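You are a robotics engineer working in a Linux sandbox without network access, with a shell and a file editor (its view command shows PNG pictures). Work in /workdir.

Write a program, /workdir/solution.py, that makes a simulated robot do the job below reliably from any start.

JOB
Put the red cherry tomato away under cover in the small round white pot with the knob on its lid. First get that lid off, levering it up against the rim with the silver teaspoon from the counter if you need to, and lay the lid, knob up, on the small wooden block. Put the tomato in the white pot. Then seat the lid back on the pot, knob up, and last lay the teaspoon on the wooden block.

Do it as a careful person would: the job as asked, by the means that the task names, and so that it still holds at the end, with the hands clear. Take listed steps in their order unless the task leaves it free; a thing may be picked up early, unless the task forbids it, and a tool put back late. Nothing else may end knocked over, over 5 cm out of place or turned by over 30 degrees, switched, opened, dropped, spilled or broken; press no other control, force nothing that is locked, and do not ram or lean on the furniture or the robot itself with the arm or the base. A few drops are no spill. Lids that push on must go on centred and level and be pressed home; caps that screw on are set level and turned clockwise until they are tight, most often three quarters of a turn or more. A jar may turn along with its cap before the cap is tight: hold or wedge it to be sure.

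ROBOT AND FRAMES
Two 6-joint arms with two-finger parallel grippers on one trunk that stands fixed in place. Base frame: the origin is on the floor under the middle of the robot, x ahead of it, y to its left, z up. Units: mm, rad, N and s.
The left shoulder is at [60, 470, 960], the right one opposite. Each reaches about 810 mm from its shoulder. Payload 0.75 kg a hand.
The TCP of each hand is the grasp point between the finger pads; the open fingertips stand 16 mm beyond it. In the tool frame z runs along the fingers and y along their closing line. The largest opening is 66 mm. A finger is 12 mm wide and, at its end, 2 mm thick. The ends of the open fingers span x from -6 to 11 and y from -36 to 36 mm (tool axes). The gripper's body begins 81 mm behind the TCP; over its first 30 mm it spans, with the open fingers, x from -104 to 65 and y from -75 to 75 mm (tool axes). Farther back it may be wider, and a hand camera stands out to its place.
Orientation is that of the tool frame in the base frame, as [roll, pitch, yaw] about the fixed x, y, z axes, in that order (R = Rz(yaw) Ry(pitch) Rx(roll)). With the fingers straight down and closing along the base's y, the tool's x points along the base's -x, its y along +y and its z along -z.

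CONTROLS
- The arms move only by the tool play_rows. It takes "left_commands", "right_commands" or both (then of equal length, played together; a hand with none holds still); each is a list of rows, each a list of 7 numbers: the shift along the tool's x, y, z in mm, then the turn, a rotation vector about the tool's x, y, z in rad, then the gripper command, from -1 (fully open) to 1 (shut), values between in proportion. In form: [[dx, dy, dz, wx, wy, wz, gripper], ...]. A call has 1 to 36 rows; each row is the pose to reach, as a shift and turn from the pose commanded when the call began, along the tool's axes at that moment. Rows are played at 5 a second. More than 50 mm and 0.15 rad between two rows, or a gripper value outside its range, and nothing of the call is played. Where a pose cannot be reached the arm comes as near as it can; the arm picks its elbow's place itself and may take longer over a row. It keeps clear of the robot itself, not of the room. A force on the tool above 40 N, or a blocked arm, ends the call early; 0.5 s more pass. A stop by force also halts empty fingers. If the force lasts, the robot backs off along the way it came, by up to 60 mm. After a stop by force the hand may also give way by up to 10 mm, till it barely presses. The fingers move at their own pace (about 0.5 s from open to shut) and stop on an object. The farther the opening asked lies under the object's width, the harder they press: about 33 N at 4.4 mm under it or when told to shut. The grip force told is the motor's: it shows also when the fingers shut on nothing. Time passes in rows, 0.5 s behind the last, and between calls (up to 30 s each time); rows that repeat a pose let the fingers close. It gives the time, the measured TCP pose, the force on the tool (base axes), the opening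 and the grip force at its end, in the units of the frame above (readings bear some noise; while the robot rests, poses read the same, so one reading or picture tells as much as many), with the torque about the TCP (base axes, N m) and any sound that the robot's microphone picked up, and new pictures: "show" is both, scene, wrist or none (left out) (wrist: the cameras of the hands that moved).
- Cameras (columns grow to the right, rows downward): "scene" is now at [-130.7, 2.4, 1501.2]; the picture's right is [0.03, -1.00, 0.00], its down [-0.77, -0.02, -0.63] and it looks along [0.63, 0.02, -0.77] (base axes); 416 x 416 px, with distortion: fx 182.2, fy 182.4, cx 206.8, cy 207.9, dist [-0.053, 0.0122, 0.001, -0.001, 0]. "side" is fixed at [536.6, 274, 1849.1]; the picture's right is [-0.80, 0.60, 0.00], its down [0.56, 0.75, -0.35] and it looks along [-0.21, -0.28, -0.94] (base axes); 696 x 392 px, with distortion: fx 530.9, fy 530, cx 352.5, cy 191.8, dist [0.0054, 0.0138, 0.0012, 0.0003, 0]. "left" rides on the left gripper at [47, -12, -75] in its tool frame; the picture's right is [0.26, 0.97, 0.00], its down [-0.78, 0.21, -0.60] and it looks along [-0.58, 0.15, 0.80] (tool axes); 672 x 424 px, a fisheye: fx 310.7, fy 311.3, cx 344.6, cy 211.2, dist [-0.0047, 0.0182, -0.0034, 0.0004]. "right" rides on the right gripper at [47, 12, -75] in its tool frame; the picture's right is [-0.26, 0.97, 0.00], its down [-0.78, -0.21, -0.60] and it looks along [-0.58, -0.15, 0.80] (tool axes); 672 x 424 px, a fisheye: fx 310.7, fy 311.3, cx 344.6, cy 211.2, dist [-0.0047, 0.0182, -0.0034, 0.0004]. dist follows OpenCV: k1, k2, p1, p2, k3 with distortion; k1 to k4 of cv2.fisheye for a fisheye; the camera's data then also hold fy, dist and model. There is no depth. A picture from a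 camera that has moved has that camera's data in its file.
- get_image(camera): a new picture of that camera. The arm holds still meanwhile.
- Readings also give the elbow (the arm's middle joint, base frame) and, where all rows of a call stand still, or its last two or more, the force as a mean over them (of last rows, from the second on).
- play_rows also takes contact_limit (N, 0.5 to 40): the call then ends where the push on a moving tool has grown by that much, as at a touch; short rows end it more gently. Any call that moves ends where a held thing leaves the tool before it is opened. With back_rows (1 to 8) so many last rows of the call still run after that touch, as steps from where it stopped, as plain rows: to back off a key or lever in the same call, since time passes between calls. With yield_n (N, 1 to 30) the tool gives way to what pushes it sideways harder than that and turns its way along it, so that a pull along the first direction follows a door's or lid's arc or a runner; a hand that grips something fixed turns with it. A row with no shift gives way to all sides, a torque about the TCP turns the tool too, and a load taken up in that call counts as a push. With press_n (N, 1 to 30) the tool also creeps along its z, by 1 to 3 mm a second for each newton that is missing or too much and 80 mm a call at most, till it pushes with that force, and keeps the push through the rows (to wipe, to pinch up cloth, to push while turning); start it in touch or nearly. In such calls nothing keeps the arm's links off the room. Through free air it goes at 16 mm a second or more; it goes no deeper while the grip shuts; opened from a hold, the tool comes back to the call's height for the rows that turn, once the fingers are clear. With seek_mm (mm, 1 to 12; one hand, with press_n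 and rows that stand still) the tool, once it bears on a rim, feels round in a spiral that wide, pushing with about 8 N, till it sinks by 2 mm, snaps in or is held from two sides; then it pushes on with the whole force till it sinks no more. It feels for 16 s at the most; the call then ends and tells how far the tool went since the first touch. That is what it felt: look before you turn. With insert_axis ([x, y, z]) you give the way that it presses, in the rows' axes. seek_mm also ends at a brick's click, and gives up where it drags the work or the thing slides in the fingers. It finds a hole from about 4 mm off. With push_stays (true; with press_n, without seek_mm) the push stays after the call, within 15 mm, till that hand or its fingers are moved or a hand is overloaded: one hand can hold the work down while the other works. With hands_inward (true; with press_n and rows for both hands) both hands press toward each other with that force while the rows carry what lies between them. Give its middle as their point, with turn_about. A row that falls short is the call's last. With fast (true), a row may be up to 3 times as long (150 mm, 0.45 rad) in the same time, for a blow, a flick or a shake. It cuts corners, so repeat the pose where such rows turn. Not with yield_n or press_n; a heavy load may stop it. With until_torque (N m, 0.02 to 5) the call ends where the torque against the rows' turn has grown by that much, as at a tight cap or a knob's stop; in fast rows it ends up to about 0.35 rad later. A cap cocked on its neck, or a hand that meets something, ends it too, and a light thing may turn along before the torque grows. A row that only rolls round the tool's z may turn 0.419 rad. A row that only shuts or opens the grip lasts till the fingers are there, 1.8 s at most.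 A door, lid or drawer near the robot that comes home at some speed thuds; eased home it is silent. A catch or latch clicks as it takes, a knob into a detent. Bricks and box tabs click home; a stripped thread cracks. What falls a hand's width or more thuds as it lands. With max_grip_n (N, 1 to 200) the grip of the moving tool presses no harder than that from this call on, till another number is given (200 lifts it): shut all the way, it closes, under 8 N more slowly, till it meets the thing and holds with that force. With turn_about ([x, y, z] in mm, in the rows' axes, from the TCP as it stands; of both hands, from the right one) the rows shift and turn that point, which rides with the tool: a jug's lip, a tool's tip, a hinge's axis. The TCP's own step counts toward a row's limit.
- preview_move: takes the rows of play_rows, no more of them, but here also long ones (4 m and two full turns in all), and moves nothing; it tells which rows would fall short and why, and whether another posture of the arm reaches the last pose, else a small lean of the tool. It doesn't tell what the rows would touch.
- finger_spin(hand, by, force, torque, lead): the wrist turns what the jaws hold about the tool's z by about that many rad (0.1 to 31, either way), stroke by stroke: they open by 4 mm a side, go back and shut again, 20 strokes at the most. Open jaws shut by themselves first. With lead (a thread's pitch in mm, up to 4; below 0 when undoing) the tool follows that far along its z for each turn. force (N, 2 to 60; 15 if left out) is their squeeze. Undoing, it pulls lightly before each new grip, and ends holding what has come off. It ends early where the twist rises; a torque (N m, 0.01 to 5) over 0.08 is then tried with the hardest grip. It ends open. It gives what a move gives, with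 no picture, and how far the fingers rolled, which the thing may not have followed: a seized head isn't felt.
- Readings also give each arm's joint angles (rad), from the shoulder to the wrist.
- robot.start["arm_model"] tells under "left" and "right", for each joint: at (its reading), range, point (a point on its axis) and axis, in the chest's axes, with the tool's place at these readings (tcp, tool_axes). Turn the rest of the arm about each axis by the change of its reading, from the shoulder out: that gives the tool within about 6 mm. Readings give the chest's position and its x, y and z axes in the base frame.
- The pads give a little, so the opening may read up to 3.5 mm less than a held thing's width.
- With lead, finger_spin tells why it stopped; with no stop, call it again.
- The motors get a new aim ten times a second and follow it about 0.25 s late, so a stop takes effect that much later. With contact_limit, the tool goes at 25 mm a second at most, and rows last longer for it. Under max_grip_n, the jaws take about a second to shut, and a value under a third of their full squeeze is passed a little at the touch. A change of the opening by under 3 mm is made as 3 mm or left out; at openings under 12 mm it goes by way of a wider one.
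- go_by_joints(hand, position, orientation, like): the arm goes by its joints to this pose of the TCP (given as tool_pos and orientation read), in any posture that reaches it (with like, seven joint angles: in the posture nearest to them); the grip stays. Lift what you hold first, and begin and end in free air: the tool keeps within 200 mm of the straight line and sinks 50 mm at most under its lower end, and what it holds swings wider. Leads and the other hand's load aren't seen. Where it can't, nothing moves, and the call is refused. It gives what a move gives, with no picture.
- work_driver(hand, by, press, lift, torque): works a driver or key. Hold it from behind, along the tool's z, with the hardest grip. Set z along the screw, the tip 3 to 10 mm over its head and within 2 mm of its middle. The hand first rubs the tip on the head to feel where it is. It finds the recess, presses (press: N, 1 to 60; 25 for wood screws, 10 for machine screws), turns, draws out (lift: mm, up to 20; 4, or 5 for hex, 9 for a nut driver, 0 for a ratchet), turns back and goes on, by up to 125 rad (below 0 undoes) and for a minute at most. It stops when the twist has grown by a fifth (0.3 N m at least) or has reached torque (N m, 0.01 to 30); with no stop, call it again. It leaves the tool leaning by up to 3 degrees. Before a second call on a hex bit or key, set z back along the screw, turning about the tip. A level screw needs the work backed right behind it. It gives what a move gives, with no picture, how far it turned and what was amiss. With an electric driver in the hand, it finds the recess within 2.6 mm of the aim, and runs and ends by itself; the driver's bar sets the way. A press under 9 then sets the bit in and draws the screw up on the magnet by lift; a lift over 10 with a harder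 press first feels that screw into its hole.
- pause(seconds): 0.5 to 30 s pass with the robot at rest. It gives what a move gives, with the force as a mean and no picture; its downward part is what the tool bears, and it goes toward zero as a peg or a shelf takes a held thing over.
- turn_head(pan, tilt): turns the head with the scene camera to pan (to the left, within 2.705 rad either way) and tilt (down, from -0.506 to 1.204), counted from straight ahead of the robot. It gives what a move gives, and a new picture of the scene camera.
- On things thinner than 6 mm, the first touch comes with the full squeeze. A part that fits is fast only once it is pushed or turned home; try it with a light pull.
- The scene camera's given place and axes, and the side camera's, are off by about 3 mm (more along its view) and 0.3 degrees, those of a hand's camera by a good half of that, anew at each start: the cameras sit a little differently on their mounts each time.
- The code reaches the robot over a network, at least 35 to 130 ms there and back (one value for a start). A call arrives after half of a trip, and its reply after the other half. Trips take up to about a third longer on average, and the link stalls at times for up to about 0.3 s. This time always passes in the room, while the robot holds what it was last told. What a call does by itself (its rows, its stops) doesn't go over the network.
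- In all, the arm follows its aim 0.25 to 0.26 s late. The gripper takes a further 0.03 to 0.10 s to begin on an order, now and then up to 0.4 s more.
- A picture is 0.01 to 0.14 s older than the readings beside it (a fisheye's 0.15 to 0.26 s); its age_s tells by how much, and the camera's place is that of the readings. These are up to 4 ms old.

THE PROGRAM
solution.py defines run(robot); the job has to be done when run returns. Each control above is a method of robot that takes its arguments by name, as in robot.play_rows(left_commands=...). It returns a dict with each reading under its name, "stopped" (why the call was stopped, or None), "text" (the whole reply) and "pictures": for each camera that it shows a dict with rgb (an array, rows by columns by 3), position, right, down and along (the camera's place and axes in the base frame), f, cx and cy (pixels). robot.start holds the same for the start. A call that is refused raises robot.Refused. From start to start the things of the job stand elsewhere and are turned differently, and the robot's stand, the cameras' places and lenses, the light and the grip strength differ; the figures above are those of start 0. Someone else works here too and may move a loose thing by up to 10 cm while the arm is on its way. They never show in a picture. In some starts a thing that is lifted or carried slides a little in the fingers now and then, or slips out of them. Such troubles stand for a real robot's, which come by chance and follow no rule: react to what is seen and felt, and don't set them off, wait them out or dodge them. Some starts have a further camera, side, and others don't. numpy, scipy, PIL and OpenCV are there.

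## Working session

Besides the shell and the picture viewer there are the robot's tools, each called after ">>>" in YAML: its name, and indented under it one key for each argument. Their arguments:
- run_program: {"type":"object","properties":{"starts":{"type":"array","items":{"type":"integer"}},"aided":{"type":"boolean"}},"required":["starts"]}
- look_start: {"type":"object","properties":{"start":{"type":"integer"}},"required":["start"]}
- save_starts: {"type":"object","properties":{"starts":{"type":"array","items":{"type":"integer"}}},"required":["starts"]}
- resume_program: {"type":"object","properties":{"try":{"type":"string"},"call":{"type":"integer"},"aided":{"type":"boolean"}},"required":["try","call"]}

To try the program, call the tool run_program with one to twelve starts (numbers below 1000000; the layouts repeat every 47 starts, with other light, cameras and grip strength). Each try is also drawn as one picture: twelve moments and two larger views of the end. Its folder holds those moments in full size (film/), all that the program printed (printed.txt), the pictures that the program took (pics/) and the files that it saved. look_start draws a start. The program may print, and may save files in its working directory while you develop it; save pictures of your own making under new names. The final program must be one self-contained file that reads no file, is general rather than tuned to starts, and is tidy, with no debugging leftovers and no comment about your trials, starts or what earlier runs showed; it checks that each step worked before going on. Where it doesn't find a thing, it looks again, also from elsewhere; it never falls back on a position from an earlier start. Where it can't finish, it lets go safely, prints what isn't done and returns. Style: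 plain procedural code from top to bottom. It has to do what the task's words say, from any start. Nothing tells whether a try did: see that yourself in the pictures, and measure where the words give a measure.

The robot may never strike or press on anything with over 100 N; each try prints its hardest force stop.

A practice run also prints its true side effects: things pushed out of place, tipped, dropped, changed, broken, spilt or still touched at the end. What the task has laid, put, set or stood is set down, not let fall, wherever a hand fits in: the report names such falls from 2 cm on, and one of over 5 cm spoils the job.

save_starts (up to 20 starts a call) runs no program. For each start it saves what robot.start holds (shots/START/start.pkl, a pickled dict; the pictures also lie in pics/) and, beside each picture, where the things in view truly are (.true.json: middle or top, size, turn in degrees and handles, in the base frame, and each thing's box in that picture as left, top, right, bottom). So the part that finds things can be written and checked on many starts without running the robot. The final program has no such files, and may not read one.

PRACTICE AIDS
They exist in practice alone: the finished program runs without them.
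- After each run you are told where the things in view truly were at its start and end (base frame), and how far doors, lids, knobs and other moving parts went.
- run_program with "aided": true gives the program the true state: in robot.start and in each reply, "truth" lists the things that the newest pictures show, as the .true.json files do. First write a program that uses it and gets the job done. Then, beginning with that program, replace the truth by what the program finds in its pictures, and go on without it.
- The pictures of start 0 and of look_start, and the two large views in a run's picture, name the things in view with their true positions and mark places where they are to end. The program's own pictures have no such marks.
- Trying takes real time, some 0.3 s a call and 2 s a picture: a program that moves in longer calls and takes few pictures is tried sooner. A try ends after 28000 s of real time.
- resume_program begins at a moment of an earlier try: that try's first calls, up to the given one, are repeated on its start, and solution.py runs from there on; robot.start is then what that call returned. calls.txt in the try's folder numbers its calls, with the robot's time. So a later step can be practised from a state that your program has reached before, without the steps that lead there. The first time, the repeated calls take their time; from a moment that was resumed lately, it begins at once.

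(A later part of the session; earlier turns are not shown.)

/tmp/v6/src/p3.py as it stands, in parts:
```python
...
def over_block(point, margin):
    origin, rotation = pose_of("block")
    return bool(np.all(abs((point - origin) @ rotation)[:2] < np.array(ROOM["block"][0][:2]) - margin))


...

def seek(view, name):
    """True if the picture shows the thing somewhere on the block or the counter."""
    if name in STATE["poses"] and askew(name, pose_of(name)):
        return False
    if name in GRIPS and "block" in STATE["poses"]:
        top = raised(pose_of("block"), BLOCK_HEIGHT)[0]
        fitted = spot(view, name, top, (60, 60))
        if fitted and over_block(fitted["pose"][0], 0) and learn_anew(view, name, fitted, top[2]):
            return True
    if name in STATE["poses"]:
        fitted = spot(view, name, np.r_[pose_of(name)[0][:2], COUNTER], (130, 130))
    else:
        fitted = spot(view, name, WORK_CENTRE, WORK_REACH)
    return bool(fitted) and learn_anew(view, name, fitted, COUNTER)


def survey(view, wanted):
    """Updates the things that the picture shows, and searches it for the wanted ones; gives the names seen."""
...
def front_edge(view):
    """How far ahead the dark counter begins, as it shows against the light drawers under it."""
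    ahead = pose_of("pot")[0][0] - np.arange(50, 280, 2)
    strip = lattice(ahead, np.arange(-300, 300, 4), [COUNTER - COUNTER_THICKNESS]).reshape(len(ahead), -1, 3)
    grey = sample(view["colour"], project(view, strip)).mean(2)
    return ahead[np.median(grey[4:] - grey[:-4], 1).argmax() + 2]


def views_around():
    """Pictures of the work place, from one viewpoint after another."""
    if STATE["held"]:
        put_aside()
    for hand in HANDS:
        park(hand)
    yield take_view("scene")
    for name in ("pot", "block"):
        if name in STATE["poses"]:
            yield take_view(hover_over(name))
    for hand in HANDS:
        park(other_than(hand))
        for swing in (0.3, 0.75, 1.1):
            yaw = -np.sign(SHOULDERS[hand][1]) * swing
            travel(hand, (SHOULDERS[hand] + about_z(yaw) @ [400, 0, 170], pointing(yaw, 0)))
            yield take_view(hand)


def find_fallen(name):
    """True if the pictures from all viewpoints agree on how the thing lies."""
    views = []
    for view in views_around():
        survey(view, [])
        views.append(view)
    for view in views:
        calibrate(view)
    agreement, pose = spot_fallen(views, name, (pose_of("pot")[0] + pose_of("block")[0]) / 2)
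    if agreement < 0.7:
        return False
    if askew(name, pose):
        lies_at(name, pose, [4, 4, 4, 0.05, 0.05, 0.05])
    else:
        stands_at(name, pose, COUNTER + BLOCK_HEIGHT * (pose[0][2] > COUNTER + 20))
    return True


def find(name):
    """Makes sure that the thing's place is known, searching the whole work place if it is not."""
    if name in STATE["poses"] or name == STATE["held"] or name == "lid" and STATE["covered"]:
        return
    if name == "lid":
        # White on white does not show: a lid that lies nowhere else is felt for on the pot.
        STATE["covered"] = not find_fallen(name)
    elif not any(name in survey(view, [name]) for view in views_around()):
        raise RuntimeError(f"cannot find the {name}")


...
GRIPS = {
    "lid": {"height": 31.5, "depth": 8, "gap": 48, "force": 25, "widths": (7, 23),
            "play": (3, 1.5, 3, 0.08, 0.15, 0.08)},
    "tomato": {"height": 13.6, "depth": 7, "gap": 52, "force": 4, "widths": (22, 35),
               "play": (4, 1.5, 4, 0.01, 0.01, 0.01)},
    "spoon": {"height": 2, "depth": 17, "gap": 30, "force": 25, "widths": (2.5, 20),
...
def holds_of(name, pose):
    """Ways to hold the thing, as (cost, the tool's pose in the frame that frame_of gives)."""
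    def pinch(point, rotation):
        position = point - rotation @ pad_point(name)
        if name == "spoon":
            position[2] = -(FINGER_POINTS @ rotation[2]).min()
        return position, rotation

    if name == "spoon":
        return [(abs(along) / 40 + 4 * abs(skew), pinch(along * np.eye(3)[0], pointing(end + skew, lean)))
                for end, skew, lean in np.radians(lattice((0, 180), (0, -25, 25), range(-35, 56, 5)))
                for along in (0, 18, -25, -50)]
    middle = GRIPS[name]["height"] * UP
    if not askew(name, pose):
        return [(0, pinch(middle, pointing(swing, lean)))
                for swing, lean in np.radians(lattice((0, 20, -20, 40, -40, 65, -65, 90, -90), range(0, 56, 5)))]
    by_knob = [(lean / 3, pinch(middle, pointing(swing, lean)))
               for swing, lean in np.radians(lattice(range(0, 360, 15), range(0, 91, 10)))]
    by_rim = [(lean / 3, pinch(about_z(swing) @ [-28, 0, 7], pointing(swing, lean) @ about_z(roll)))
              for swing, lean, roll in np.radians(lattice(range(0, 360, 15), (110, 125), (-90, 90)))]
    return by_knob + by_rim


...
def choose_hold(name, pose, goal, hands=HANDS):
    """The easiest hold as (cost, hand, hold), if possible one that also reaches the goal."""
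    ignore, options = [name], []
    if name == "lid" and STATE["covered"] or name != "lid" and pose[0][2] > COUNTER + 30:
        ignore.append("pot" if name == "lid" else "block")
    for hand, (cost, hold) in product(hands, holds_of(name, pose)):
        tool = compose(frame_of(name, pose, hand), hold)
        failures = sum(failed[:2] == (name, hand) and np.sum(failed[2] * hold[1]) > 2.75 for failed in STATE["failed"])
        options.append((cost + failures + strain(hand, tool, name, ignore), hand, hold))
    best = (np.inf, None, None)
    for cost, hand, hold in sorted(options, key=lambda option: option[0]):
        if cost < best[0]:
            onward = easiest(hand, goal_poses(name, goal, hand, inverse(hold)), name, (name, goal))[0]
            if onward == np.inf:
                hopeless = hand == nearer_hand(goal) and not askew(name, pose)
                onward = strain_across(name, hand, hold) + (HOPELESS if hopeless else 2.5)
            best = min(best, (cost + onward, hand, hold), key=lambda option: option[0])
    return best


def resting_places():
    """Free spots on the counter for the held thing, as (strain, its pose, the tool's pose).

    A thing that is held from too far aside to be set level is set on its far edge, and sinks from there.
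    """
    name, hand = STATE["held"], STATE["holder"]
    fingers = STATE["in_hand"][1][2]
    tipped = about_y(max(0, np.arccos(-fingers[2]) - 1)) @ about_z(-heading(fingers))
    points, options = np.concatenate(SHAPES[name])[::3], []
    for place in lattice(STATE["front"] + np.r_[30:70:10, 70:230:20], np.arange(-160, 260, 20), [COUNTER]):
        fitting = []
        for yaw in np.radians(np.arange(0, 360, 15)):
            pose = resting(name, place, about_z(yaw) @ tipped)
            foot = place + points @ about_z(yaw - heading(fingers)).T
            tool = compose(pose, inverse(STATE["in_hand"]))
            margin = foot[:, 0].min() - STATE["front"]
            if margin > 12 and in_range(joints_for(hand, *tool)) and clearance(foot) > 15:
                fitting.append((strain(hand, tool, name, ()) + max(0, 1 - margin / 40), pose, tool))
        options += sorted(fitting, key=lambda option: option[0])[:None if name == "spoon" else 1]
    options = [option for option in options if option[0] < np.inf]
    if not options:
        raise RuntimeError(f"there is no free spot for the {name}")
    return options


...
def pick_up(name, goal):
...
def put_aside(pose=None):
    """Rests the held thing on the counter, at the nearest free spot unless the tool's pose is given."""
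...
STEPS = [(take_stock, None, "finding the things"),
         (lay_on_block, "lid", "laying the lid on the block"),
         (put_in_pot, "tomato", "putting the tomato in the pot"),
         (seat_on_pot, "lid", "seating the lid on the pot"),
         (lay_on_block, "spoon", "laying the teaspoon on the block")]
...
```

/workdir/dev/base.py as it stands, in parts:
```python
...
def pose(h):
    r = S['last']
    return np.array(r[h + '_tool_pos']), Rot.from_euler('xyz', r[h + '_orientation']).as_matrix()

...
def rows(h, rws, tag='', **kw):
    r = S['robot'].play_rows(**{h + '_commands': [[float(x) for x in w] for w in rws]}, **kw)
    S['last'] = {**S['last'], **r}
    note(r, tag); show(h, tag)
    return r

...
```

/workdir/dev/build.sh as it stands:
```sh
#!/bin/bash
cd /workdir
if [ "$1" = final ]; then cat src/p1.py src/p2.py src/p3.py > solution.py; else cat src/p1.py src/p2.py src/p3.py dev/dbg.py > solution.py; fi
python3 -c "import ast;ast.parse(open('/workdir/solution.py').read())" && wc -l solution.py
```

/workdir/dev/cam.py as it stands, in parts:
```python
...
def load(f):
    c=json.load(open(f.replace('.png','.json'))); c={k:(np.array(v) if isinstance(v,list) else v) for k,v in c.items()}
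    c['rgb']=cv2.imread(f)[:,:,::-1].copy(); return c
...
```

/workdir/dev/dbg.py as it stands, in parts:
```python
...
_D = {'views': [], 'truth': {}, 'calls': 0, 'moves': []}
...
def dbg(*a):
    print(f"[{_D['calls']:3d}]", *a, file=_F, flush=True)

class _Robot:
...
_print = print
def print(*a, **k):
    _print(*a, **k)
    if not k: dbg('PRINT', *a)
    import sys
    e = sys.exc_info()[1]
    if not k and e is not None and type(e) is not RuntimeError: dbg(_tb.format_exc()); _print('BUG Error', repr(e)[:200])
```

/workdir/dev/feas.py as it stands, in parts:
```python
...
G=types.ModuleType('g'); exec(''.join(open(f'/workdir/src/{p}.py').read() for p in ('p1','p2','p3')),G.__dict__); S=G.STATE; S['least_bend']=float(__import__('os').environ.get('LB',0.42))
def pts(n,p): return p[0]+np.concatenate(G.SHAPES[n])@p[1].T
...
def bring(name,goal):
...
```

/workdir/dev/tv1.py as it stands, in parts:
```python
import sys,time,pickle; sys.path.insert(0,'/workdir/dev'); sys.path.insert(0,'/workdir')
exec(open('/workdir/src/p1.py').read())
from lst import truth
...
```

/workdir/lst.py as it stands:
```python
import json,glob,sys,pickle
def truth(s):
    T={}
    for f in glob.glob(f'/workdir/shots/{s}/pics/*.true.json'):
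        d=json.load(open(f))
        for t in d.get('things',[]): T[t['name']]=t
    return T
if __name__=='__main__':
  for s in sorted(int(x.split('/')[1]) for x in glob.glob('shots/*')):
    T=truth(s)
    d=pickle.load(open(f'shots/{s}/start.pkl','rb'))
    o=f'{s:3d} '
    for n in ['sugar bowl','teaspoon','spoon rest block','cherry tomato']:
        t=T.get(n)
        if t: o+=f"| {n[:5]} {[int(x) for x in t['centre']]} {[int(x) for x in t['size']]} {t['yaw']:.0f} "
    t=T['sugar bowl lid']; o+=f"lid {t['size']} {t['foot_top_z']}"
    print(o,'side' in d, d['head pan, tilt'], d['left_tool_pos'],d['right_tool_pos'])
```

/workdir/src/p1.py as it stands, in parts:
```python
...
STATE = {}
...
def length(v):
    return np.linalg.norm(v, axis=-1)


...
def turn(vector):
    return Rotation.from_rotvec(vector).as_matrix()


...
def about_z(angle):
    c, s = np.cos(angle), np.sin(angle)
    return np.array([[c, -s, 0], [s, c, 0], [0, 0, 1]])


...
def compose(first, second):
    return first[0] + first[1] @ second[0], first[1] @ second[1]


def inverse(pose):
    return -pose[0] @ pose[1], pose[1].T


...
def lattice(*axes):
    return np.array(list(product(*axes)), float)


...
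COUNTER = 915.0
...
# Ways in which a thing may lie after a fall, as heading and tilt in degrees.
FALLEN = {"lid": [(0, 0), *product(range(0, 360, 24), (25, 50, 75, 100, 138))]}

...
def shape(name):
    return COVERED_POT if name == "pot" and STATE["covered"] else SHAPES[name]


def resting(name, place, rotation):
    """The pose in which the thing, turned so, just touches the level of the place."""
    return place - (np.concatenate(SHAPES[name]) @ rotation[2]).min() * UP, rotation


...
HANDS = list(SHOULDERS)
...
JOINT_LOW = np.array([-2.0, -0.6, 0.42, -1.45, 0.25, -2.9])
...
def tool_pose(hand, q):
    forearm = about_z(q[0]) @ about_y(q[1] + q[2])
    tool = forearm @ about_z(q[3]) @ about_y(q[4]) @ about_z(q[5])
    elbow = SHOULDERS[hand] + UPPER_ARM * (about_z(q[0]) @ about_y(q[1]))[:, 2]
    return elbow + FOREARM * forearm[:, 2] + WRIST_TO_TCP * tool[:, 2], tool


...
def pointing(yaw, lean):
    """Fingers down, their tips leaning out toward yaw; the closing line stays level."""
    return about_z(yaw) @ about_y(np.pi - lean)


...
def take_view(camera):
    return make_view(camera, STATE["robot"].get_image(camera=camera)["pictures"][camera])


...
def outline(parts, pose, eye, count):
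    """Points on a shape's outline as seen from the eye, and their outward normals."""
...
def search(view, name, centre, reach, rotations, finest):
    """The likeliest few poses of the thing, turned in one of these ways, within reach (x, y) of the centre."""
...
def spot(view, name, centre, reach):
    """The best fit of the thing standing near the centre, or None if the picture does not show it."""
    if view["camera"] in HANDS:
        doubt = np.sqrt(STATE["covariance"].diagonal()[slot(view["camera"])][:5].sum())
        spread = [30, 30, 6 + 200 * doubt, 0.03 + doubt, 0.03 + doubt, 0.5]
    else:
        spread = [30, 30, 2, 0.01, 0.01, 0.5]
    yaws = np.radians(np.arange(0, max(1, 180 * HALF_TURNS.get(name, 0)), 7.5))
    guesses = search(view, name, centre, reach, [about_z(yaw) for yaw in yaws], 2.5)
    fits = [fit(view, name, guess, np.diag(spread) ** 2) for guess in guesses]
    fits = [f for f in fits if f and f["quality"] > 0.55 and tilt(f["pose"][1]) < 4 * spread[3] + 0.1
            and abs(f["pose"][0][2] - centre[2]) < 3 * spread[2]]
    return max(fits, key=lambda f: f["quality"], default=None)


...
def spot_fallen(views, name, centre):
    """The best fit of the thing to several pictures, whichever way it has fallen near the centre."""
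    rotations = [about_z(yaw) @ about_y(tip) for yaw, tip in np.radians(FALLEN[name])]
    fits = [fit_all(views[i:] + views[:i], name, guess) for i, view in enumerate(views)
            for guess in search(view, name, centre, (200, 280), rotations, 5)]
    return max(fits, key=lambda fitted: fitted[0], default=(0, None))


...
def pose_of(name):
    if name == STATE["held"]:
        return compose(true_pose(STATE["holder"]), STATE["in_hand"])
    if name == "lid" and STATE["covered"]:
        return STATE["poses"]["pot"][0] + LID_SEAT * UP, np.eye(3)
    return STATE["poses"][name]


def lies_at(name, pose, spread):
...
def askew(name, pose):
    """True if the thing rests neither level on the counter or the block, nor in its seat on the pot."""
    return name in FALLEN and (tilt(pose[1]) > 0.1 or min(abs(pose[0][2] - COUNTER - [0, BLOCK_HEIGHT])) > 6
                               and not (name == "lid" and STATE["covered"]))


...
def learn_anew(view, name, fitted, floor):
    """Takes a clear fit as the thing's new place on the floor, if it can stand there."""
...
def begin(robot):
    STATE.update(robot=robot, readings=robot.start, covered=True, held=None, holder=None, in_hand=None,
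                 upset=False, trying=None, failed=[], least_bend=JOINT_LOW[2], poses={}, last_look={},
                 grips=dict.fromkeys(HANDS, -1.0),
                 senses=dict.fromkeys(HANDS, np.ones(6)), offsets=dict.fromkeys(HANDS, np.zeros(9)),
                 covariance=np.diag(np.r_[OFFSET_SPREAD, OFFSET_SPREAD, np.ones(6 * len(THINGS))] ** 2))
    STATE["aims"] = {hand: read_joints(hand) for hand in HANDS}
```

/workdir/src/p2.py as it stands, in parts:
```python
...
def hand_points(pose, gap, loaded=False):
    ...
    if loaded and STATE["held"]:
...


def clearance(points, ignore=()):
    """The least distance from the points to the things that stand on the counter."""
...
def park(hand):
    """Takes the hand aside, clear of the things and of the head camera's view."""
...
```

View /tmp/a.png

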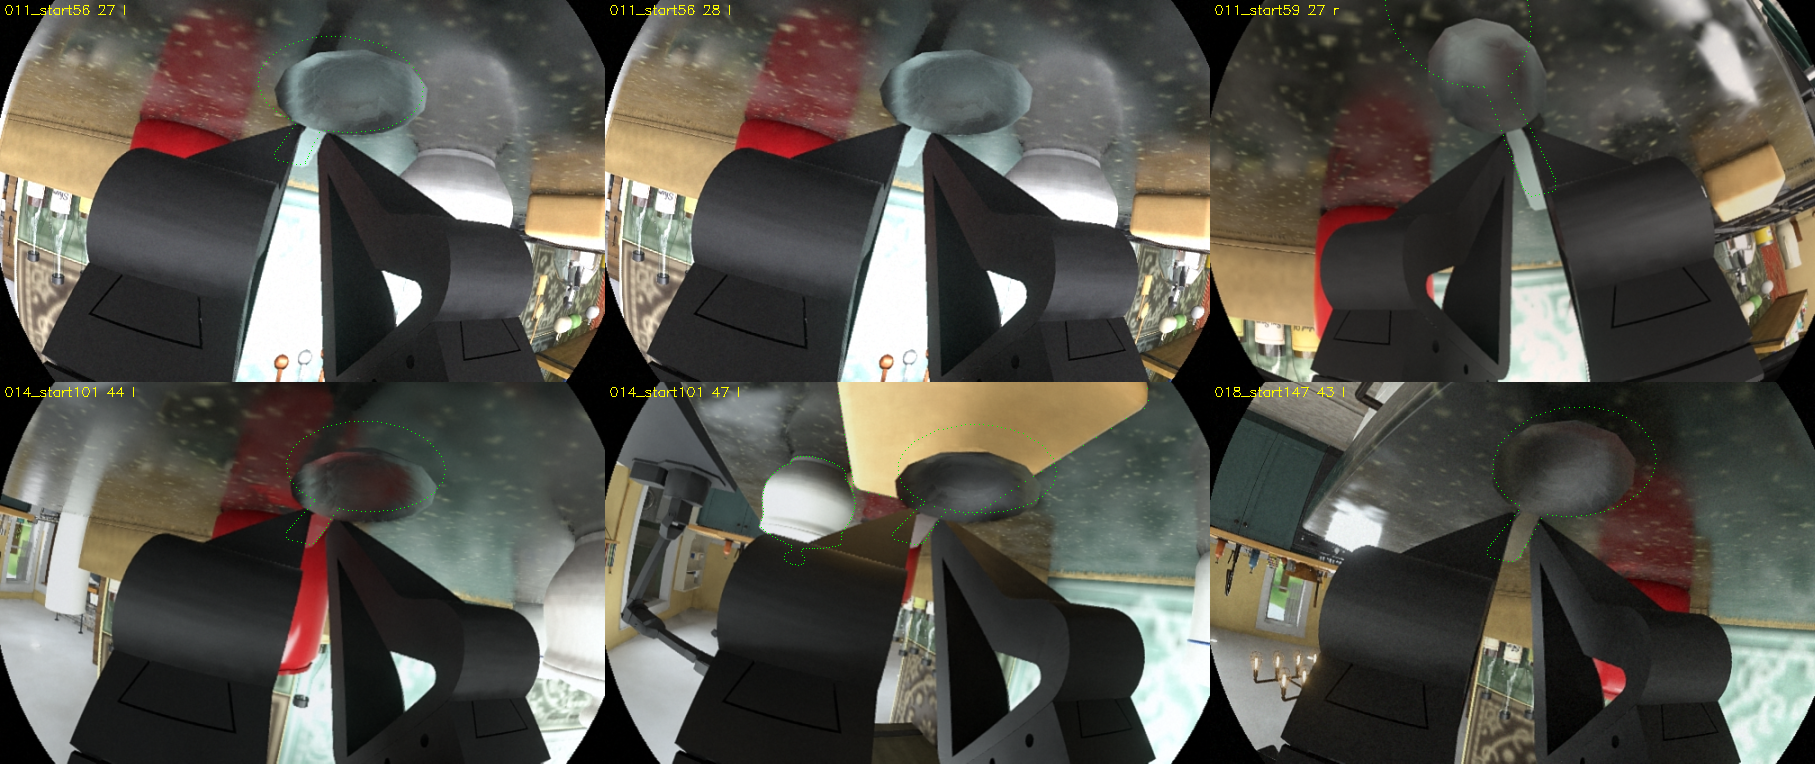

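```bash
cd /workdir; for f in $(grep -l "held thing left\|slipped out" runs/0*/dbg.txt); do python3 - $f <<'E'
import sys,re
L=open(sys.argv[1]).read().split('\n')
for i,l in enumerate(L):
    if 'STOPPED' in l and 'held thing left' in l or 'PRINT' in l and 'slipped out' in l:
        j=max(k for k in range(i) if re.search(r'fingers \w+ 0 ->',L[k]))
        nm=[x for x in L[:i] if 'PICK_UP' in x][-1][6:]
        mv=[re.search(r'n(\d+) to (\[.*?\])',x).groups() for x in L[j:i] if ' move ' in x]
        print(sys.argv[1][5:-8],nm,mv,re.findall(r'row \d+',l),re.findall(r'_tool_pos: (\[.*?\])',l)[:1])
E
done | cut -c1-230
```

```text
008_start0 PICK_UP tomato pot [('5', '[ 525.6 -204.4  963.9]'), ('6', '[ 564.2  -75.7 1011.7]'), ('9', '[ 483.3   19.  1023.2]')] ['row 12'] ['[289.8, 451.6, 1153.2]']
008_start2 PICK_UP spoon block [('5', '[338.3   0.9 957.3]')] ['row 6'] ['[309.0, 51.6, 970.0]']
010_start6 PICK_UP spoon block [] ['row 11'] ['[289.4, 451.1, 1152.9]']
011_start11 PICK_UP lid pot [] ['row 8'] ['[493.9, 279.0, 1015.2]']
011_start15 PICK_UP lid pot [('5', '[ 456.9  279.5 1019.8]')] ['row 6'] ['[460.4, 225.8, 1041.1]']
014_start95 PICK_UP spoon block [('5', '[406.5  47.8 957.5]')] [] []
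018_start143 PICK_UP spoon block [('5', '[335.6   1.5 957.2]')] ['row 3'] ['[334.9, 0.0, 1007.3]']
018_start143 PICK_UP spoon block [] ['row 7'] ['[379.4, 182.2, 951.2]']
018_start145 PICK_UP spoon block [('5', '[346.7 344.4 955.8]')] [] []
```

```bash
cd /workdir; cp -r src old/src_018; python3 - <<'E'
p='src/p1.py'; s=open(p).read()
def rep(a,b):
    global s
    assert s.count(a)==1,(s.count(a),a); s=s.replace(a,b)
rep('''FALLEN = {"lid": [(0, 0), *product(range(0, 360, 24), (25, 50, 75, 100, 138))]}''',
'''FALLEN = {"lid": [(0, 0), *product(range(0, 360, 24), (25, 50, 75, 100, 138))],
          "spoon": list(product(range(0, 360, 8), (0, -24, 24)))}''')
rep('''            and abs(f["pose"][0][2] - centre[2]) < 3 * spread[2]]''',
'''            and abs(f["pose"][0][2] - centre[2]) < 3 * spread[2] and f["pose"][0][0] > STATE["front"] + 15]''')
rep('''            for guess in search(view, name, centre, (200, 280), rotations, 5)]
''','''            for guess in search(view, name, centre, (200, 280), rotations, 5 if name == "lid" else 3)]
    fits = [(agreement, pose) for agreement, pose in fits if pose[0][0] > STATE["front"] + 15]
''')
rep('''least_bend=JOINT_LOW[2], poses={}, last_look={},
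                 grips=dict.fromkeys(HANDS, -1.0),
''','''least_bend=JOINT_LOW[2], front=0,
                 poses={}, last_look={}, grips=dict.fromkeys(HANDS, -1.0),
''')
open(p,'w').write(s)

p='src/p3.py'; s=open(p).read()
rep('''def seek(view, name):''','''def may_lean(view, name, pose):
    """True if the thing meets another in the picture, so that it might just as well be leaning on that."""
    points = outline(shape(name), pose, view["eye"], 60)[0]
    rays = (view["eye"] - points) / (view["eye"] - points)[:, 2:]
    return name in FALLEN and min(clearance(points + height * rays, [name]) for height in (0, 20, 40, 65)) < 3


def seek(view, name):''')
rep('''spot(view, name, top, (60, 60))''','''spot(view, name, top, (70, 70))''')
rep('''    return bool(fitted) and learn_anew(view, name, fitted, COUNTER)''',
'''    return bool(fitted) and not may_lean(view, name, fitted["pose"]) and learn_anew(view, name, fitted, COUNTER)''')
rep('''def find_fallen(name):
    """True if the pictures from all viewpoints agree on how the thing lies."""
    views = []
    for view in views_around():
        survey(view, [])
        views.append(view)
    for view in views:''','''def find_fallen(views, name):
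    """True if the pictures from several viewpoints agree on how the thing lies."""
    for view in views:''')
rep('''    if name == "lid":
        # White on white does not show: a lid that lies nowhere else is felt for on the pot.
        STATE["covered"] = not find_fallen(name)
    elif not any(name in survey(view, [name]) for view in views_around()):
        raise RuntimeError(f"cannot find the {name}")
''','''    views = []
    for view in views_around():
        if name in survey(view, [] if name == "lid" else [name]):
            return
        views.append(view)
    found = name in FALLEN and find_fallen(views, name)
    if name == "lid":
        # White on white does not show: a lid that lies nowhere else is felt for on the pot.
        STATE["covered"] = not found
    elif not found:
        raise RuntimeError(f"cannot find the {name}")
''')
rep('''    if name == "lid" and STATE["covered"] or name != "lid" and pose[0][2] > COUNTER + 30:
        ignore.append("pot" if name == "lid" else "block")
''','''    if pose[0][2] > COUNTER + 30 and not askew(name, pose):
        ignore.append("pot" if pose[0][2] > COUNTER + 50 else "block")
''')
rep('''    for hand in HANDS:
        park(hand)
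    view = take_view("scene")
    survey(view, ["pot", "block", "tomato", "spoon", "crock"])
    for name in ("pot", "block", "tomato", "spoon"):
        find(name)
    STATE["front"] = front_edge(view)
''','''    find("pot")
    view = take_view("scene")
    STATE["front"] = front_edge(view)
    survey(view, ["block", "tomato", "spoon", "crock"])
    for name in ("block", "tomato", "spoon"):
        find(name)
''')
open(p,'w').write(s)
E
grep -n "ignore" src/p3.py | cut -c1-150
```

```text
255:def strain(hand, pose, name, ignore):
261:    room = clearance(points, ignore)
268:def easiest(hand, options, name, ignore):
270:    return min(((cost + strain(hand, pose, name, ignore), pose) for cost, pose in options), key=lambda o: o[0])
298:    ignore, options = [name], []
300:        ignore.append("pot" if pose[0][2] > COUNTER + 50 else "block")
304:        options.append((cost + failures + strain(hand, tool, name, ignore), hand, hold))
```

```bash
cd /workdir; python3 - <<'E'
p='src/p3.py'; s=open(p).read()
a='''    if pose[0][2] > COUNTER + 30 and not askew(name, pose):
        ignore.append("pot" if pose[0][2] > COUNTER + 50 else "block")
'''
assert a in s
s=s.replace(a,'''    if name == "lid" and STATE["covered"]:
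        ignore.append("pot")
    if name != "lid" and pose[0][2] > COUNTER + 30 and not askew(name, pose):
        ignore.append("block")
''')
open(p,'w').write(s)
E
cat > dev/drop3.py <<'E'


# ======================================================== development: spoon only, dropped near the block's edge, several rounds
_G = {'armed': False, 'at': None}
_getattr = _Robot.__getattr__
def _getattr2(self, n):
    f = _getattr(self, n)
    if n != 'play_rows': return f
    def g(**kw):
        hand = 'left' if 'left_commands' in kw else 'right'; rows = kw[hand + '_commands']
        if _G['armed'] and STATE['held'] == 'spoon' and 'block' in STATE['poses']:
            base = tool_pose(hand, STATE['aims'][hand] + STATE['offsets'][hand][:6])
            for k, row in enumerate(rows):
                p = compose(compose(base, (np.array(row[:3]), turn(row[3:6]))), STATE['in_hand'])[0]
                if over_block(p, -_G['at']) and p[2] > 950:
                    _G['armed'] = False
                    f(**{hand + '_commands': rows[:k + 1] + [rows[k]] * 2 + [rows[k][:6] + [0.2]] * 3})
                    r = f(**{hand + '_commands': [[0, 0, 0, 0, 0, 0, 1]] * 8})
                    dbg('INDUCED DROP', round(_G['at']), p.round())
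                    return {**r, 'stopped': 'induced drop'}
        return f(**kw)
    return g
_Robot.__getattr__ = _getattr2
def _arm(_):
    _G.update(armed=True, at=np.random.default_rng(int(pose_of('pot')[0].sum() * 1e4)).uniform(5, 40))
def _aside(name):
    find(name)
    if not STATE['held']: pick_up(name, 'block')
    put_aside(min(resting_places(), key=lambda o: o[0] + abs(length(o[1][0] - pose_of('block')[0]) - 190) / 30)[2])
def _report(name):
    t = _D['truth']['teaspoon']; _print('ROUND', t['centre'], t.get('tilt'), STATE['readings']['clock']); dbg('ROUND')
_round = [(_arm, None, 'arm'), (lay_on_block, 'spoon', 'lay'), (_report, 'spoon', 'report')]
STEPS[1:] = _round + [(_aside, 'spoon', 'aside')] + _round + [(_aside, 'spoon', 'aside')] + _round
E
(timeout 560 python3 dev/mock.py 0:10 1 1 > /tmp/mA.txt 2>&1 &) ; EXTRA=/workdir/dev/drop3.py timeout 560 python3 dev/mock.py 12,15 0 0 2>&1 | cut -c1-400; sleep 100; cut -c1-400 /tmp/mA.txt
```

```text
12 FAIL {'lid': 973.0, 'tomato': 915.0, 'spoon': 915.0} 135s real 206 ['FALL spoon 120->915']  ['the left arm was stopped: induced drop', 'the left hand has no free way to its place', 'no hand can reach the spoon', 'no hand can reach the spoon', 'no hand can reach the spoon', 'no hand can reach the spoon', 'lay', 'report']

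15 FAIL {'lid': 973.0, 'tomato': 915.0, 'spoon': 1131.1699648951765} 152s real 21 ['FALL spoon 62->915']  ['the left arm was stopped: induced drop', '43026627 280.57491271 958.5       ] None 79.8', 'there is no free spot for the spoon', 'there is no free spot for the spoon', 'there is no free spot for the spoon', 'there is no free spot for the spoon', 'there is no free spot for the spoon', 'there 
0 1 2 3 4 
5 FAIL {'lid': 955.0, 'tomato': 915.0, 'spoon': 915.0} 112s real 12 ['slip tomato 94->915', 'moved spoon [-35. -40.]']  ['no hand can reach the tomato', 'no hand can reach the tomato', 'no hand can reach the tomato', 'no hand can reach the tomato', 'no hand can reach the tomato', 'putting the tomato in the pot', 'seating the lid on the pot', 'laying the teaspoon on the block']

6 OK   208s real 18 ['slip spoon 22->955', 'BUMP'] ('left', [498.0, 233.0, 968.0], 9.5, 'spoon', 193) []
7 8 9 
```

```bash
cd /workdir; grep -n "tomato q\|pot    q\|block  q\|crock" /tmp/mock/m5/dbg.txt | tail -5 | cut -c1-150; tail -32 /tmp/mock/m15/dbg.txt | cut -c1-190 | head -20; grep -n "ROUND" -A12 /tmp/mock/m15/dbg.txt | cut -c1-190 | head -30
```

```text
80:[ 44]    pot    q0.98 s0.76 at [462.7 102.3 915. ] err [-1.3  2.3  0. ] 
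81:[ 44]    block  q0.66 s0.51 at [410.4 240.9 915. ] err [-0.6  1.9  0. ] -0deg 
88:[ 48]    pot    q1.00 s1.00 at [462.3 101.2 915. ] err [-1.7  1.2  0. ] 
90:[ 48]    block  q0.98 s0.82 at [410.4 240.6 915. ] err [-0.6  1.6  0. ] -0deg 
91:[ 48]    tomato q1.00 s0.98 at [500.9  39.4 915. ] err [-3.3  1.6  0. ] 
[ 62]   move left n6 to [ 454.5  280.9 1127.2] e [-0.1  0.   0. ] dq [0 0 0 0 0 0] s [ 1  1 -1  1  1  1] F [0 0 0]
[ 64] PRINT aside: there is no free spot for the spoon
[ 64] RECOVER
[ 66] PRINT aside: there is no free spot for the spoon
[ 66] RECOVER
[ 68] PUT_ASIDE
[ 68] PRINT taking the hands away: there is no free spot for the spoon
[ 68] RECOVER
[ 70] PUT_ASIDE
[ 70] PRINT taking the hands away: there is no free spot for the spoon
[ 70] RECOVER
[ 71]   move left n6 to [ 457.3  279.6 1153.4] e [ 0.1 -0.1 -0.2] dq [0 0 0 0 0 0] s [ 1  1 -1  1  1  1] F [0 0 0]
[ 73] PUT_ASIDE
[ 73] PRINT taking the hands away: there is no free spot for the spoon
[ 73] RECOVER
[ 75] PUT_ASIDE
[ 75] PRINT taking the hands away: there is no free spot for the spoon
[ 75] RECOVER
[ 77] PUT_ASIDE
[ 77] PRINT taking the hands away: there is no free spot for the spoon
1:[  0] VIEWS_AROUND
2-[  2] VIEW 0 scene
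3-[  2]    pot    q1.00 s1.00 at [411.5 101.9 915. ] err [-3.5  1.9  0. ] 
4-[  3] VIEW 1 scene
5-[  3]    pot    q1.00 s1.00 at [411.5 101.9 915. ] err [-3.5  1.9  0. ] 
6-[  3]    block  q1.00 s1.00 at [448.5 281.6 915. ] err [-3.5  1.6  0. ] -0deg 
7-[  3]    tomato q1.00 s1.00 at [360.8 -81.7 915. ] err [-3.2  2.3  0. ] 
8-[  3]    spoon  q1.00 s1.00 at [322.5  32.3 915. ] err [-2.5  2.3 -0. ] -0deg 
9-[  3]    crock  q1.00 s1.00 at [ 571.  -107.5  915. ] err [-4.   2.5  0. ] 
10-[  3] PICK_UP spoon block
11-[  3] CHOOSE spoon block 0.09 left lean 0 world 0 pad [0. 0. 0.] q [-1.03  0.78  0.94  0.    1.42  0.54]
12-[  4]   fingers left 30 -> 30.0 f 0
13-[  5]   move left n18 to [ 322.6   67.3 1032. ] e [-0.1  0.1  0. ] dq [0 0 0 0 0 0] s [-1  1 -1  1  1  1] F [0 0 0]
--
40:[ 21] VIEWS_AROUND
41-[ 22]   move left n14 to [ 290.   451.2 1155. ] e [-0.1 -0.1  0.2] dq [ 0 -1  0  0  0  0] s [ 1 -1  1 -1  1  1] F [0 0 0]
42-[ 24] VIEW 7 scene
43-[ 24]    pot    q1.00 s1.00 at [412.1 102.4 915.2] err [-2.9  2.4  0.2] 
44-[ 24]    block  q1.00 s1.00 at [449.5 279.8 914.7] err [-2.5 -0.2 -0.3] 1deg 
45-[ 24]    tomato q1.00 s1.00 at [361.8 -80.9 915. ] err [-2.2  3.1  0. ] 
46-[ 24]    spoon  q0.98 s1.00 at [493.4 212.7 915. ] err [-2.8  2.3 -0. ] -1deg 
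47-[ 24] PICK_UP spoon block
48-[ 24] CHOOSE spoon block 3.98 left lean 10 world 10 pad [18.  0.  1.] q [-0.54  1.02  0.52  0.02  1.77  0.14]
49-[ 25]   fingers left 30 -> 30.0 f 0
50-[ 26]   move left n14 to [ 491.1  222.4 1032.2] e [ 0.1  0.1 -0.2] dq [0 0 0 0 0 0] s [-1  1 -1  1  1  1] F [0 0 0]
51-[ 27] VIEW 8 left [ 491.2  222.5 1032. ] lean 10
52-[ 27]    spoon  q1.00 s1.00 at [492.3 212.2 915.1] err [-3.8  1.8  0.1] 0deg 
--
88:[ 43] ROUND
89-[ 43] PICK_UP spoon block
```

```bash
cd /workdir; sed -n 89,106p /tmp/mock/m15/dbg.txt | cut -c1-190; grep -n "Traceback" -A8 /tmp/mock/m15/dbg.txt | head -20
```

```text
[ 43] PICK_UP spoon block
[ 43] CHOOSE spoon block 0.05 left lean 0 world 0 pad [0. 0. 0.] q [-0.45  0.48  1.29  0.    1.37 -0.24]
[ 44]   fingers left 30 -> 30.0 f 0
[ 45]   move left n4 to [ 416.8  289.1 1072.2] e [-0.1 -0.   0.3] dq [ 0 -1  0  0  0  0] s [-1 -1  1  1 -1 -1] F [0 0 0]
[ 46] VIEW 15 left [ 416.7  289.1 1072.5] lean 0
[ 46]    spoon  q0.97 s1.00 at [450.9 281.9 955.2] err [-1.5  1.3  0.2] -0deg 
[ 46]    pot    q0.99 s0.86 at [413.4 101.4 915.4] err [-1.6  1.4  0.4] 
[ 46]    block  q0.96 s0.69 at [450.8 281.3 915.1] err [-1.2  1.3  0.1] 0deg 
[ 47]   move left n3 to [ 452.9  281.2 1007.2] e [ 0.1 -0.1  0.2] dq [0 0 0 0 0 0] s [ 1  1  1  1 -1  1] F [0 0 0]
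[ 48] VIEW 16 left [ 453.   281.2 1007.4] lean 0
[ 48]    spoon  q0.95 s0.76 at [451.2 281.4 955.2] err [-1.2  0.9  0.2] -0deg 
[ 48]    pot    q0.90 s0.41 at [413.4 101.4 915.4] err [-1.6  1.4  0.4] 
[ 48]    block  q0.79 s0.39 at [451.3 281.1 914.9] err [-0.7  1.1 -0.1] -0deg 
[ 48] TOUCH_DOWN left
[ 49]   move left n7 to [453.2 281.1 968.3] e [ 0.1  0.4 -0.3] dq [1 0 0 1 0 0] s [ 1  1  1  1 -1  1] F [0 0 0]
[ 50]   fingers left 0 -> 9.5 f 0
[ 51]   move left n5 to [453.3 281.5 993. ] e [-0.1  0.   0.6] dq [ 0 -1  0  0  0  0] s [ 1 -1 -1  1  1  1] F [0 0 0]
[ 52] VIEW 17 left [453.2 281.5 993.6] lean 0
```

```bash
cd /workdir; cat > /tmp/d.py <<'E'
import pickle, numpy as np
exec(''.join(open(f'/workdir/src/{p}.py').read() for p in ('p1','p2','p3')))
D=pickle.load(open('/tmp/mock/m15/log.pkl','rb')); STATE.update(D['views'][17]['state'])
print(STATE['front'],STATE['in_hand'],STATE['held'],list(STATE['poses']))
try: print(len(resting_places()))
except Exception as e: print(e)
E
python3 /tmp/d.py; sed -n 107,112p /tmp/mock/m15/dbg.txt | cut -c1-190
```

```text
295.52183453220454 (array([ 2.02018671,  0.        , 12.69370316]), array([[-9.99999825e-01, -1.69176813e-04,  5.66987701e-04],
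       [-1.68755402e-04,  9.99999710e-01,  7.43210461e-04],
       [-5.67113270e-04,  7.43114648e-04, -9.99999563e-01]])) spoon ['pot', 'block', 'tomato', 'crock']
there is no free spot for the spoon
[ 52]    HOLD spoon q0.90 s0.41 grip pt [ 2.3 -0.3 10. ] up [-0.009 -0.003 -1.   ] tilt 0.5 at [450.9 281.7 981.6] err [-1.6  0.5  1.6] 0deg w 9.5
[ 52] PRINT aside: there is no free spot for the spoon
[ 52] RECOVER
[ 53]   move left n6 to [ 453.2  281.5 1028.6] e [-0.2  0.1  0.2] dq [ 0 -1  0  0  0  0] s [ 1 -1 -1  1  1  1] F [0 0 0]
[ 55] PRINT aside: there is no free spot for the spoon
[ 55] RECOVER
```

```bash
cd /workdir; python3 - <<'E'
p='src/p3.py'; s=open(p).read()
def rep(a,b):
    global s
    assert s.count(a)==1,(s.count(a),a); s=s.replace(a,b)
rep('''    points, options = np.concatenate(SHAPES[name])[::3], []
    for place in lattice(STATE["front"] + np.r_[30:70:10, 70:230:20], np.arange(-160, 260, 20), [COUNTER]):
''','''    tips = hand_points(compose(resting(name, 0 * UP, tipped), inverse(STATE["in_hand"])), GRIPS[name]["gap"])
    level = COUNTER - min(0, tips[:, 2].min())
    points, options = np.concatenate(SHAPES[name])[::3], []
    for place in lattice(STATE["front"] + np.r_[30:70:10, 70:230:20], np.arange(-160, 260, 20), [level]):
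''')
open(p,'w').write(s)
E
cat > dev/feas3.py <<'E'
"""Tomato fallen near the pot or block on real layouts. usage: feas3.py first last"""
import sys; sys.path[:0]=['/workdir','/workdir/dev']
from feas import *
from lst import truth
FR=[348,398,298,348,348,348,398,298,348,348,448,348,298,348,348,298,348,298,298,298]
NM={'pot':'sugar bowl','block':'spoon rest block','spoon':'teaspoon'}
st={}
for k in range(int(sys.argv[1]),int(sys.argv[2])):
    L=k%20; T=truth(L); q=np.random.default_rng(k)
    P={a:(np.r_[T[b]['centre'][:2],915.],G.about_z(np.radians(T[b]['yaw']))) for a,b in NM.items()}
    P['crock']=(np.array([FR[L]+302,{298:-171,348:-150,398:-179,448:-209}[FR[L]],915.]),np.eye(3))
    if 'salt crock' in T: P['crock']=(np.r_[T['salt crock']['centre'][:2],915.],np.eye(3))
    P['lid']=(P['block'][0]+[0,0,40],np.eye(3))
    S.update(poses=P,held=None,covered=False,failed=[],holder=None,front=FR[L])
    while 1:
        a=q.uniform(0,6.28); p=(P['pot'][0]+q.uniform(58,130)*np.array([np.cos(a),np.sin(a),0]),np.eye(3))
        if G.clearance(pts('tomato',p))>0 and p[0][0]>FR[L]+20: break
    P['tomato']=p; d=p[0]-P['pot'][0]; room=G.clearance(p[0][None]+[0,0,14],['tomato'])
    r,log=bring('tomato','pot'); st[len(log) if r else 0]=st.get(len(log) if r else 0,0)+1
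    if r is None: print(k,'L',L,p[0][:2],d[:2],round(room),log[-1],end=' | ',flush=True)
print(st)
E
time python3 dev/feas3.py 0 100
```

```text
1 L 1 [618. 130.] [78. 99.] 22 unreachable | 4 L 4 [579.  64.] [ 89. -33.] 50 unreachable | 10 L 10 [641. -20.] [ 70. -20.] 28 unreachable | 24 L 4 [535.  51.] [ 45. -46.] 19 unreachable | 25 L 5 [482. 183.] [18. 83.] 22 unreachable | 30 L 10 [579.  89.] [ 8. 89.] 44 unreachable | 31 L 11 [502.  64.] [ 51. -36.] 18 unreachable | 41 L 1 [649.  -2.] [109. -33.] 68 unreachable | 46 L 6 [593.  39.] [ 53. -36.] 19 unreachable | 64 L 4 [580.  63.] [ 90. -34.] 51 unreachable | 66 L 6 [636.  25.] [ 96. -50.] 63 unreachable | 72 L 12 [448. 197.] [ 8. 66.] 21 unreachable | {1: 85, 0: 12, 2: 3}
real	0m17.976s
user	0m18.105s
sys	0m0.044s
```

```bash
cd /workdir; python3 - <<'E'
p='src/p3.py'; s=open(p).read()
def rep(a,b):
    global s
    assert s.count(a)==1,(s.count(a),a); s=s.replace(a,b)
rep('''        return [(0, pinch(middle, pointing(swing, lean)))
                for swing, lean in np.radians(lattice((0, 20, -20, 40, -40, 65, -65, 90, -90), range(0, 56, 5)))]
''','''        swings, rolls = (0, 20, -20, 40, -40, 65, -65, 90, -90), (0, 25, -25, 50, -50, 90, -90)
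        return [(3 * abs(roll), pinch(middle, pointing(swing, lean) @ about_z(roll)))
                for swing, lean, roll in np.radians(lattice(swings, range(0, 61, 5), rolls if name == "tomato" else [0]))]
''')
open('/tmp/p3_roll.py','w').write(s)
E
mkdir -p /tmp/v7/src; cp src/*.py /tmp/v7/src/; cp /tmp/p3_roll.py /tmp/v7/src/p3.py; mkdir -p /tmp/v7/dev; sed 's#/workdir/src#/tmp/v7/src#' dev/feas.py > /tmp/v7/dev/feas.py; sed "s#'/workdir/dev'#'/tmp/v7/dev'#" dev/feas3.py > /tmp/v7/dev/feas3.py; time python3 /tmp/v7/dev/feas3.py 0 100
```

```text
1 L 1 [618. 130.] [78. 99.] 22 unreachable | 4 L 4 [579.  64.] [ 89. -33.] 50 unreachable | 10 L 10 [641. -20.] [ 70. -20.] 28 unreachable | 24 L 4 [535.  51.] [ 45. -46.] 19 unreachable | 30 L 10 [579.  89.] [ 8. 89.] 44 unreachable | 31 L 11 [502.  64.] [ 51. -36.] 18 unreachable | 41 L 1 [649.  -2.] [109. -33.] 68 unreachable | 46 L 6 [593.  39.] [ 53. -36.] 19 unreachable | 64 L 4 [580.  63.] [ 90. -34.] 51 unreachable | 66 L 6 [636.  25.] [ 96. -50.] 63 unreachable | 72 L 12 [448. 197.] [ 8. 66.] 21 unreachable | {1: 86, 0: 11, 2: 3}
real	1m9.016s
user	1m9.120s
sys	0m0.052s
```

```bash
cd /workdir; (timeout 500 python3 dev/mock.py 10:18 2 1 > /tmp/mA.txt 2>&1 &) ; EXTRA=/workdir/dev/drop3.py timeout 400 python3 dev/mock.py 15 0 0 2>&1 | cut -c1-400; sleep 45; cut -c1-400 /tmp/mA.txt; dev/build.sh; cat dev/drop3.py >> solution.py
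```

```text
15 FAIL {'lid': 973.0, 'tomato': 915.0, 'spoon': 955.0} 272s real 27 ['FALL spoon 62->915', 'BUMP', 'FALL spoon 92->915', 'BUMP', 'FALL spoon 92->915', 'BUMP'] ('left', [430.0, 285.0, 967.0], 30.0, None, 260) ['the left arm was stopped: induced drop', '43026627 280.57491271 958.5       ] None 79.8', 'the left arm was stopped: induced drop', '6096137 280.23300492 958.5       ] None 173.2', 'the lef
10 11 
1446 solution.py
```

```bash
sleep 200; cut -c1-400 /tmp/mA.txt; tail -5 /tmp/mock/m12/dbg.txt | cut -c1-200; grep -c "" /tmp/mock/m12/dbg.txt; grep "PRINT\|FALLEN" /tmp/mock/m12/dbg.txt | cut -c1-200
```

```text
10 11 
[134] VIEW 50 left [ 442.   130.3 1058.8] lean 0
[135]   move left n8 to [ 420.6  259.8 1063.4] e [-0.   0.2  0.3] dq [ 0 -1  0  0  0  0] s [ 1 -1  1 -1 -1  1] F [0 0 0]
[136] VIEW 51 left [ 420.6  260.1 1063.8] lean 0
[136]    block  q0.76 s0.67 at [399.7 272.6 915. ] err [-0.3  0.6 -0. ] -0deg 
[136]    pot    q0.88 s0.36 at [438.9 131.8 915. ] err [-1.1  0.8 -0. ] 
233
[ 82] PRINT laying the teaspoon on the block: the left arm was stopped: the held thing left the tool
[109] FALLEN spoon 1.60 (array([491., 193., 917.]), 6, 'err [-3.   3.   2.3] -3deg', None)
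[123] PRINT laying the teaspoon on the block: the left arm was stopped: the held thing left the tool
```

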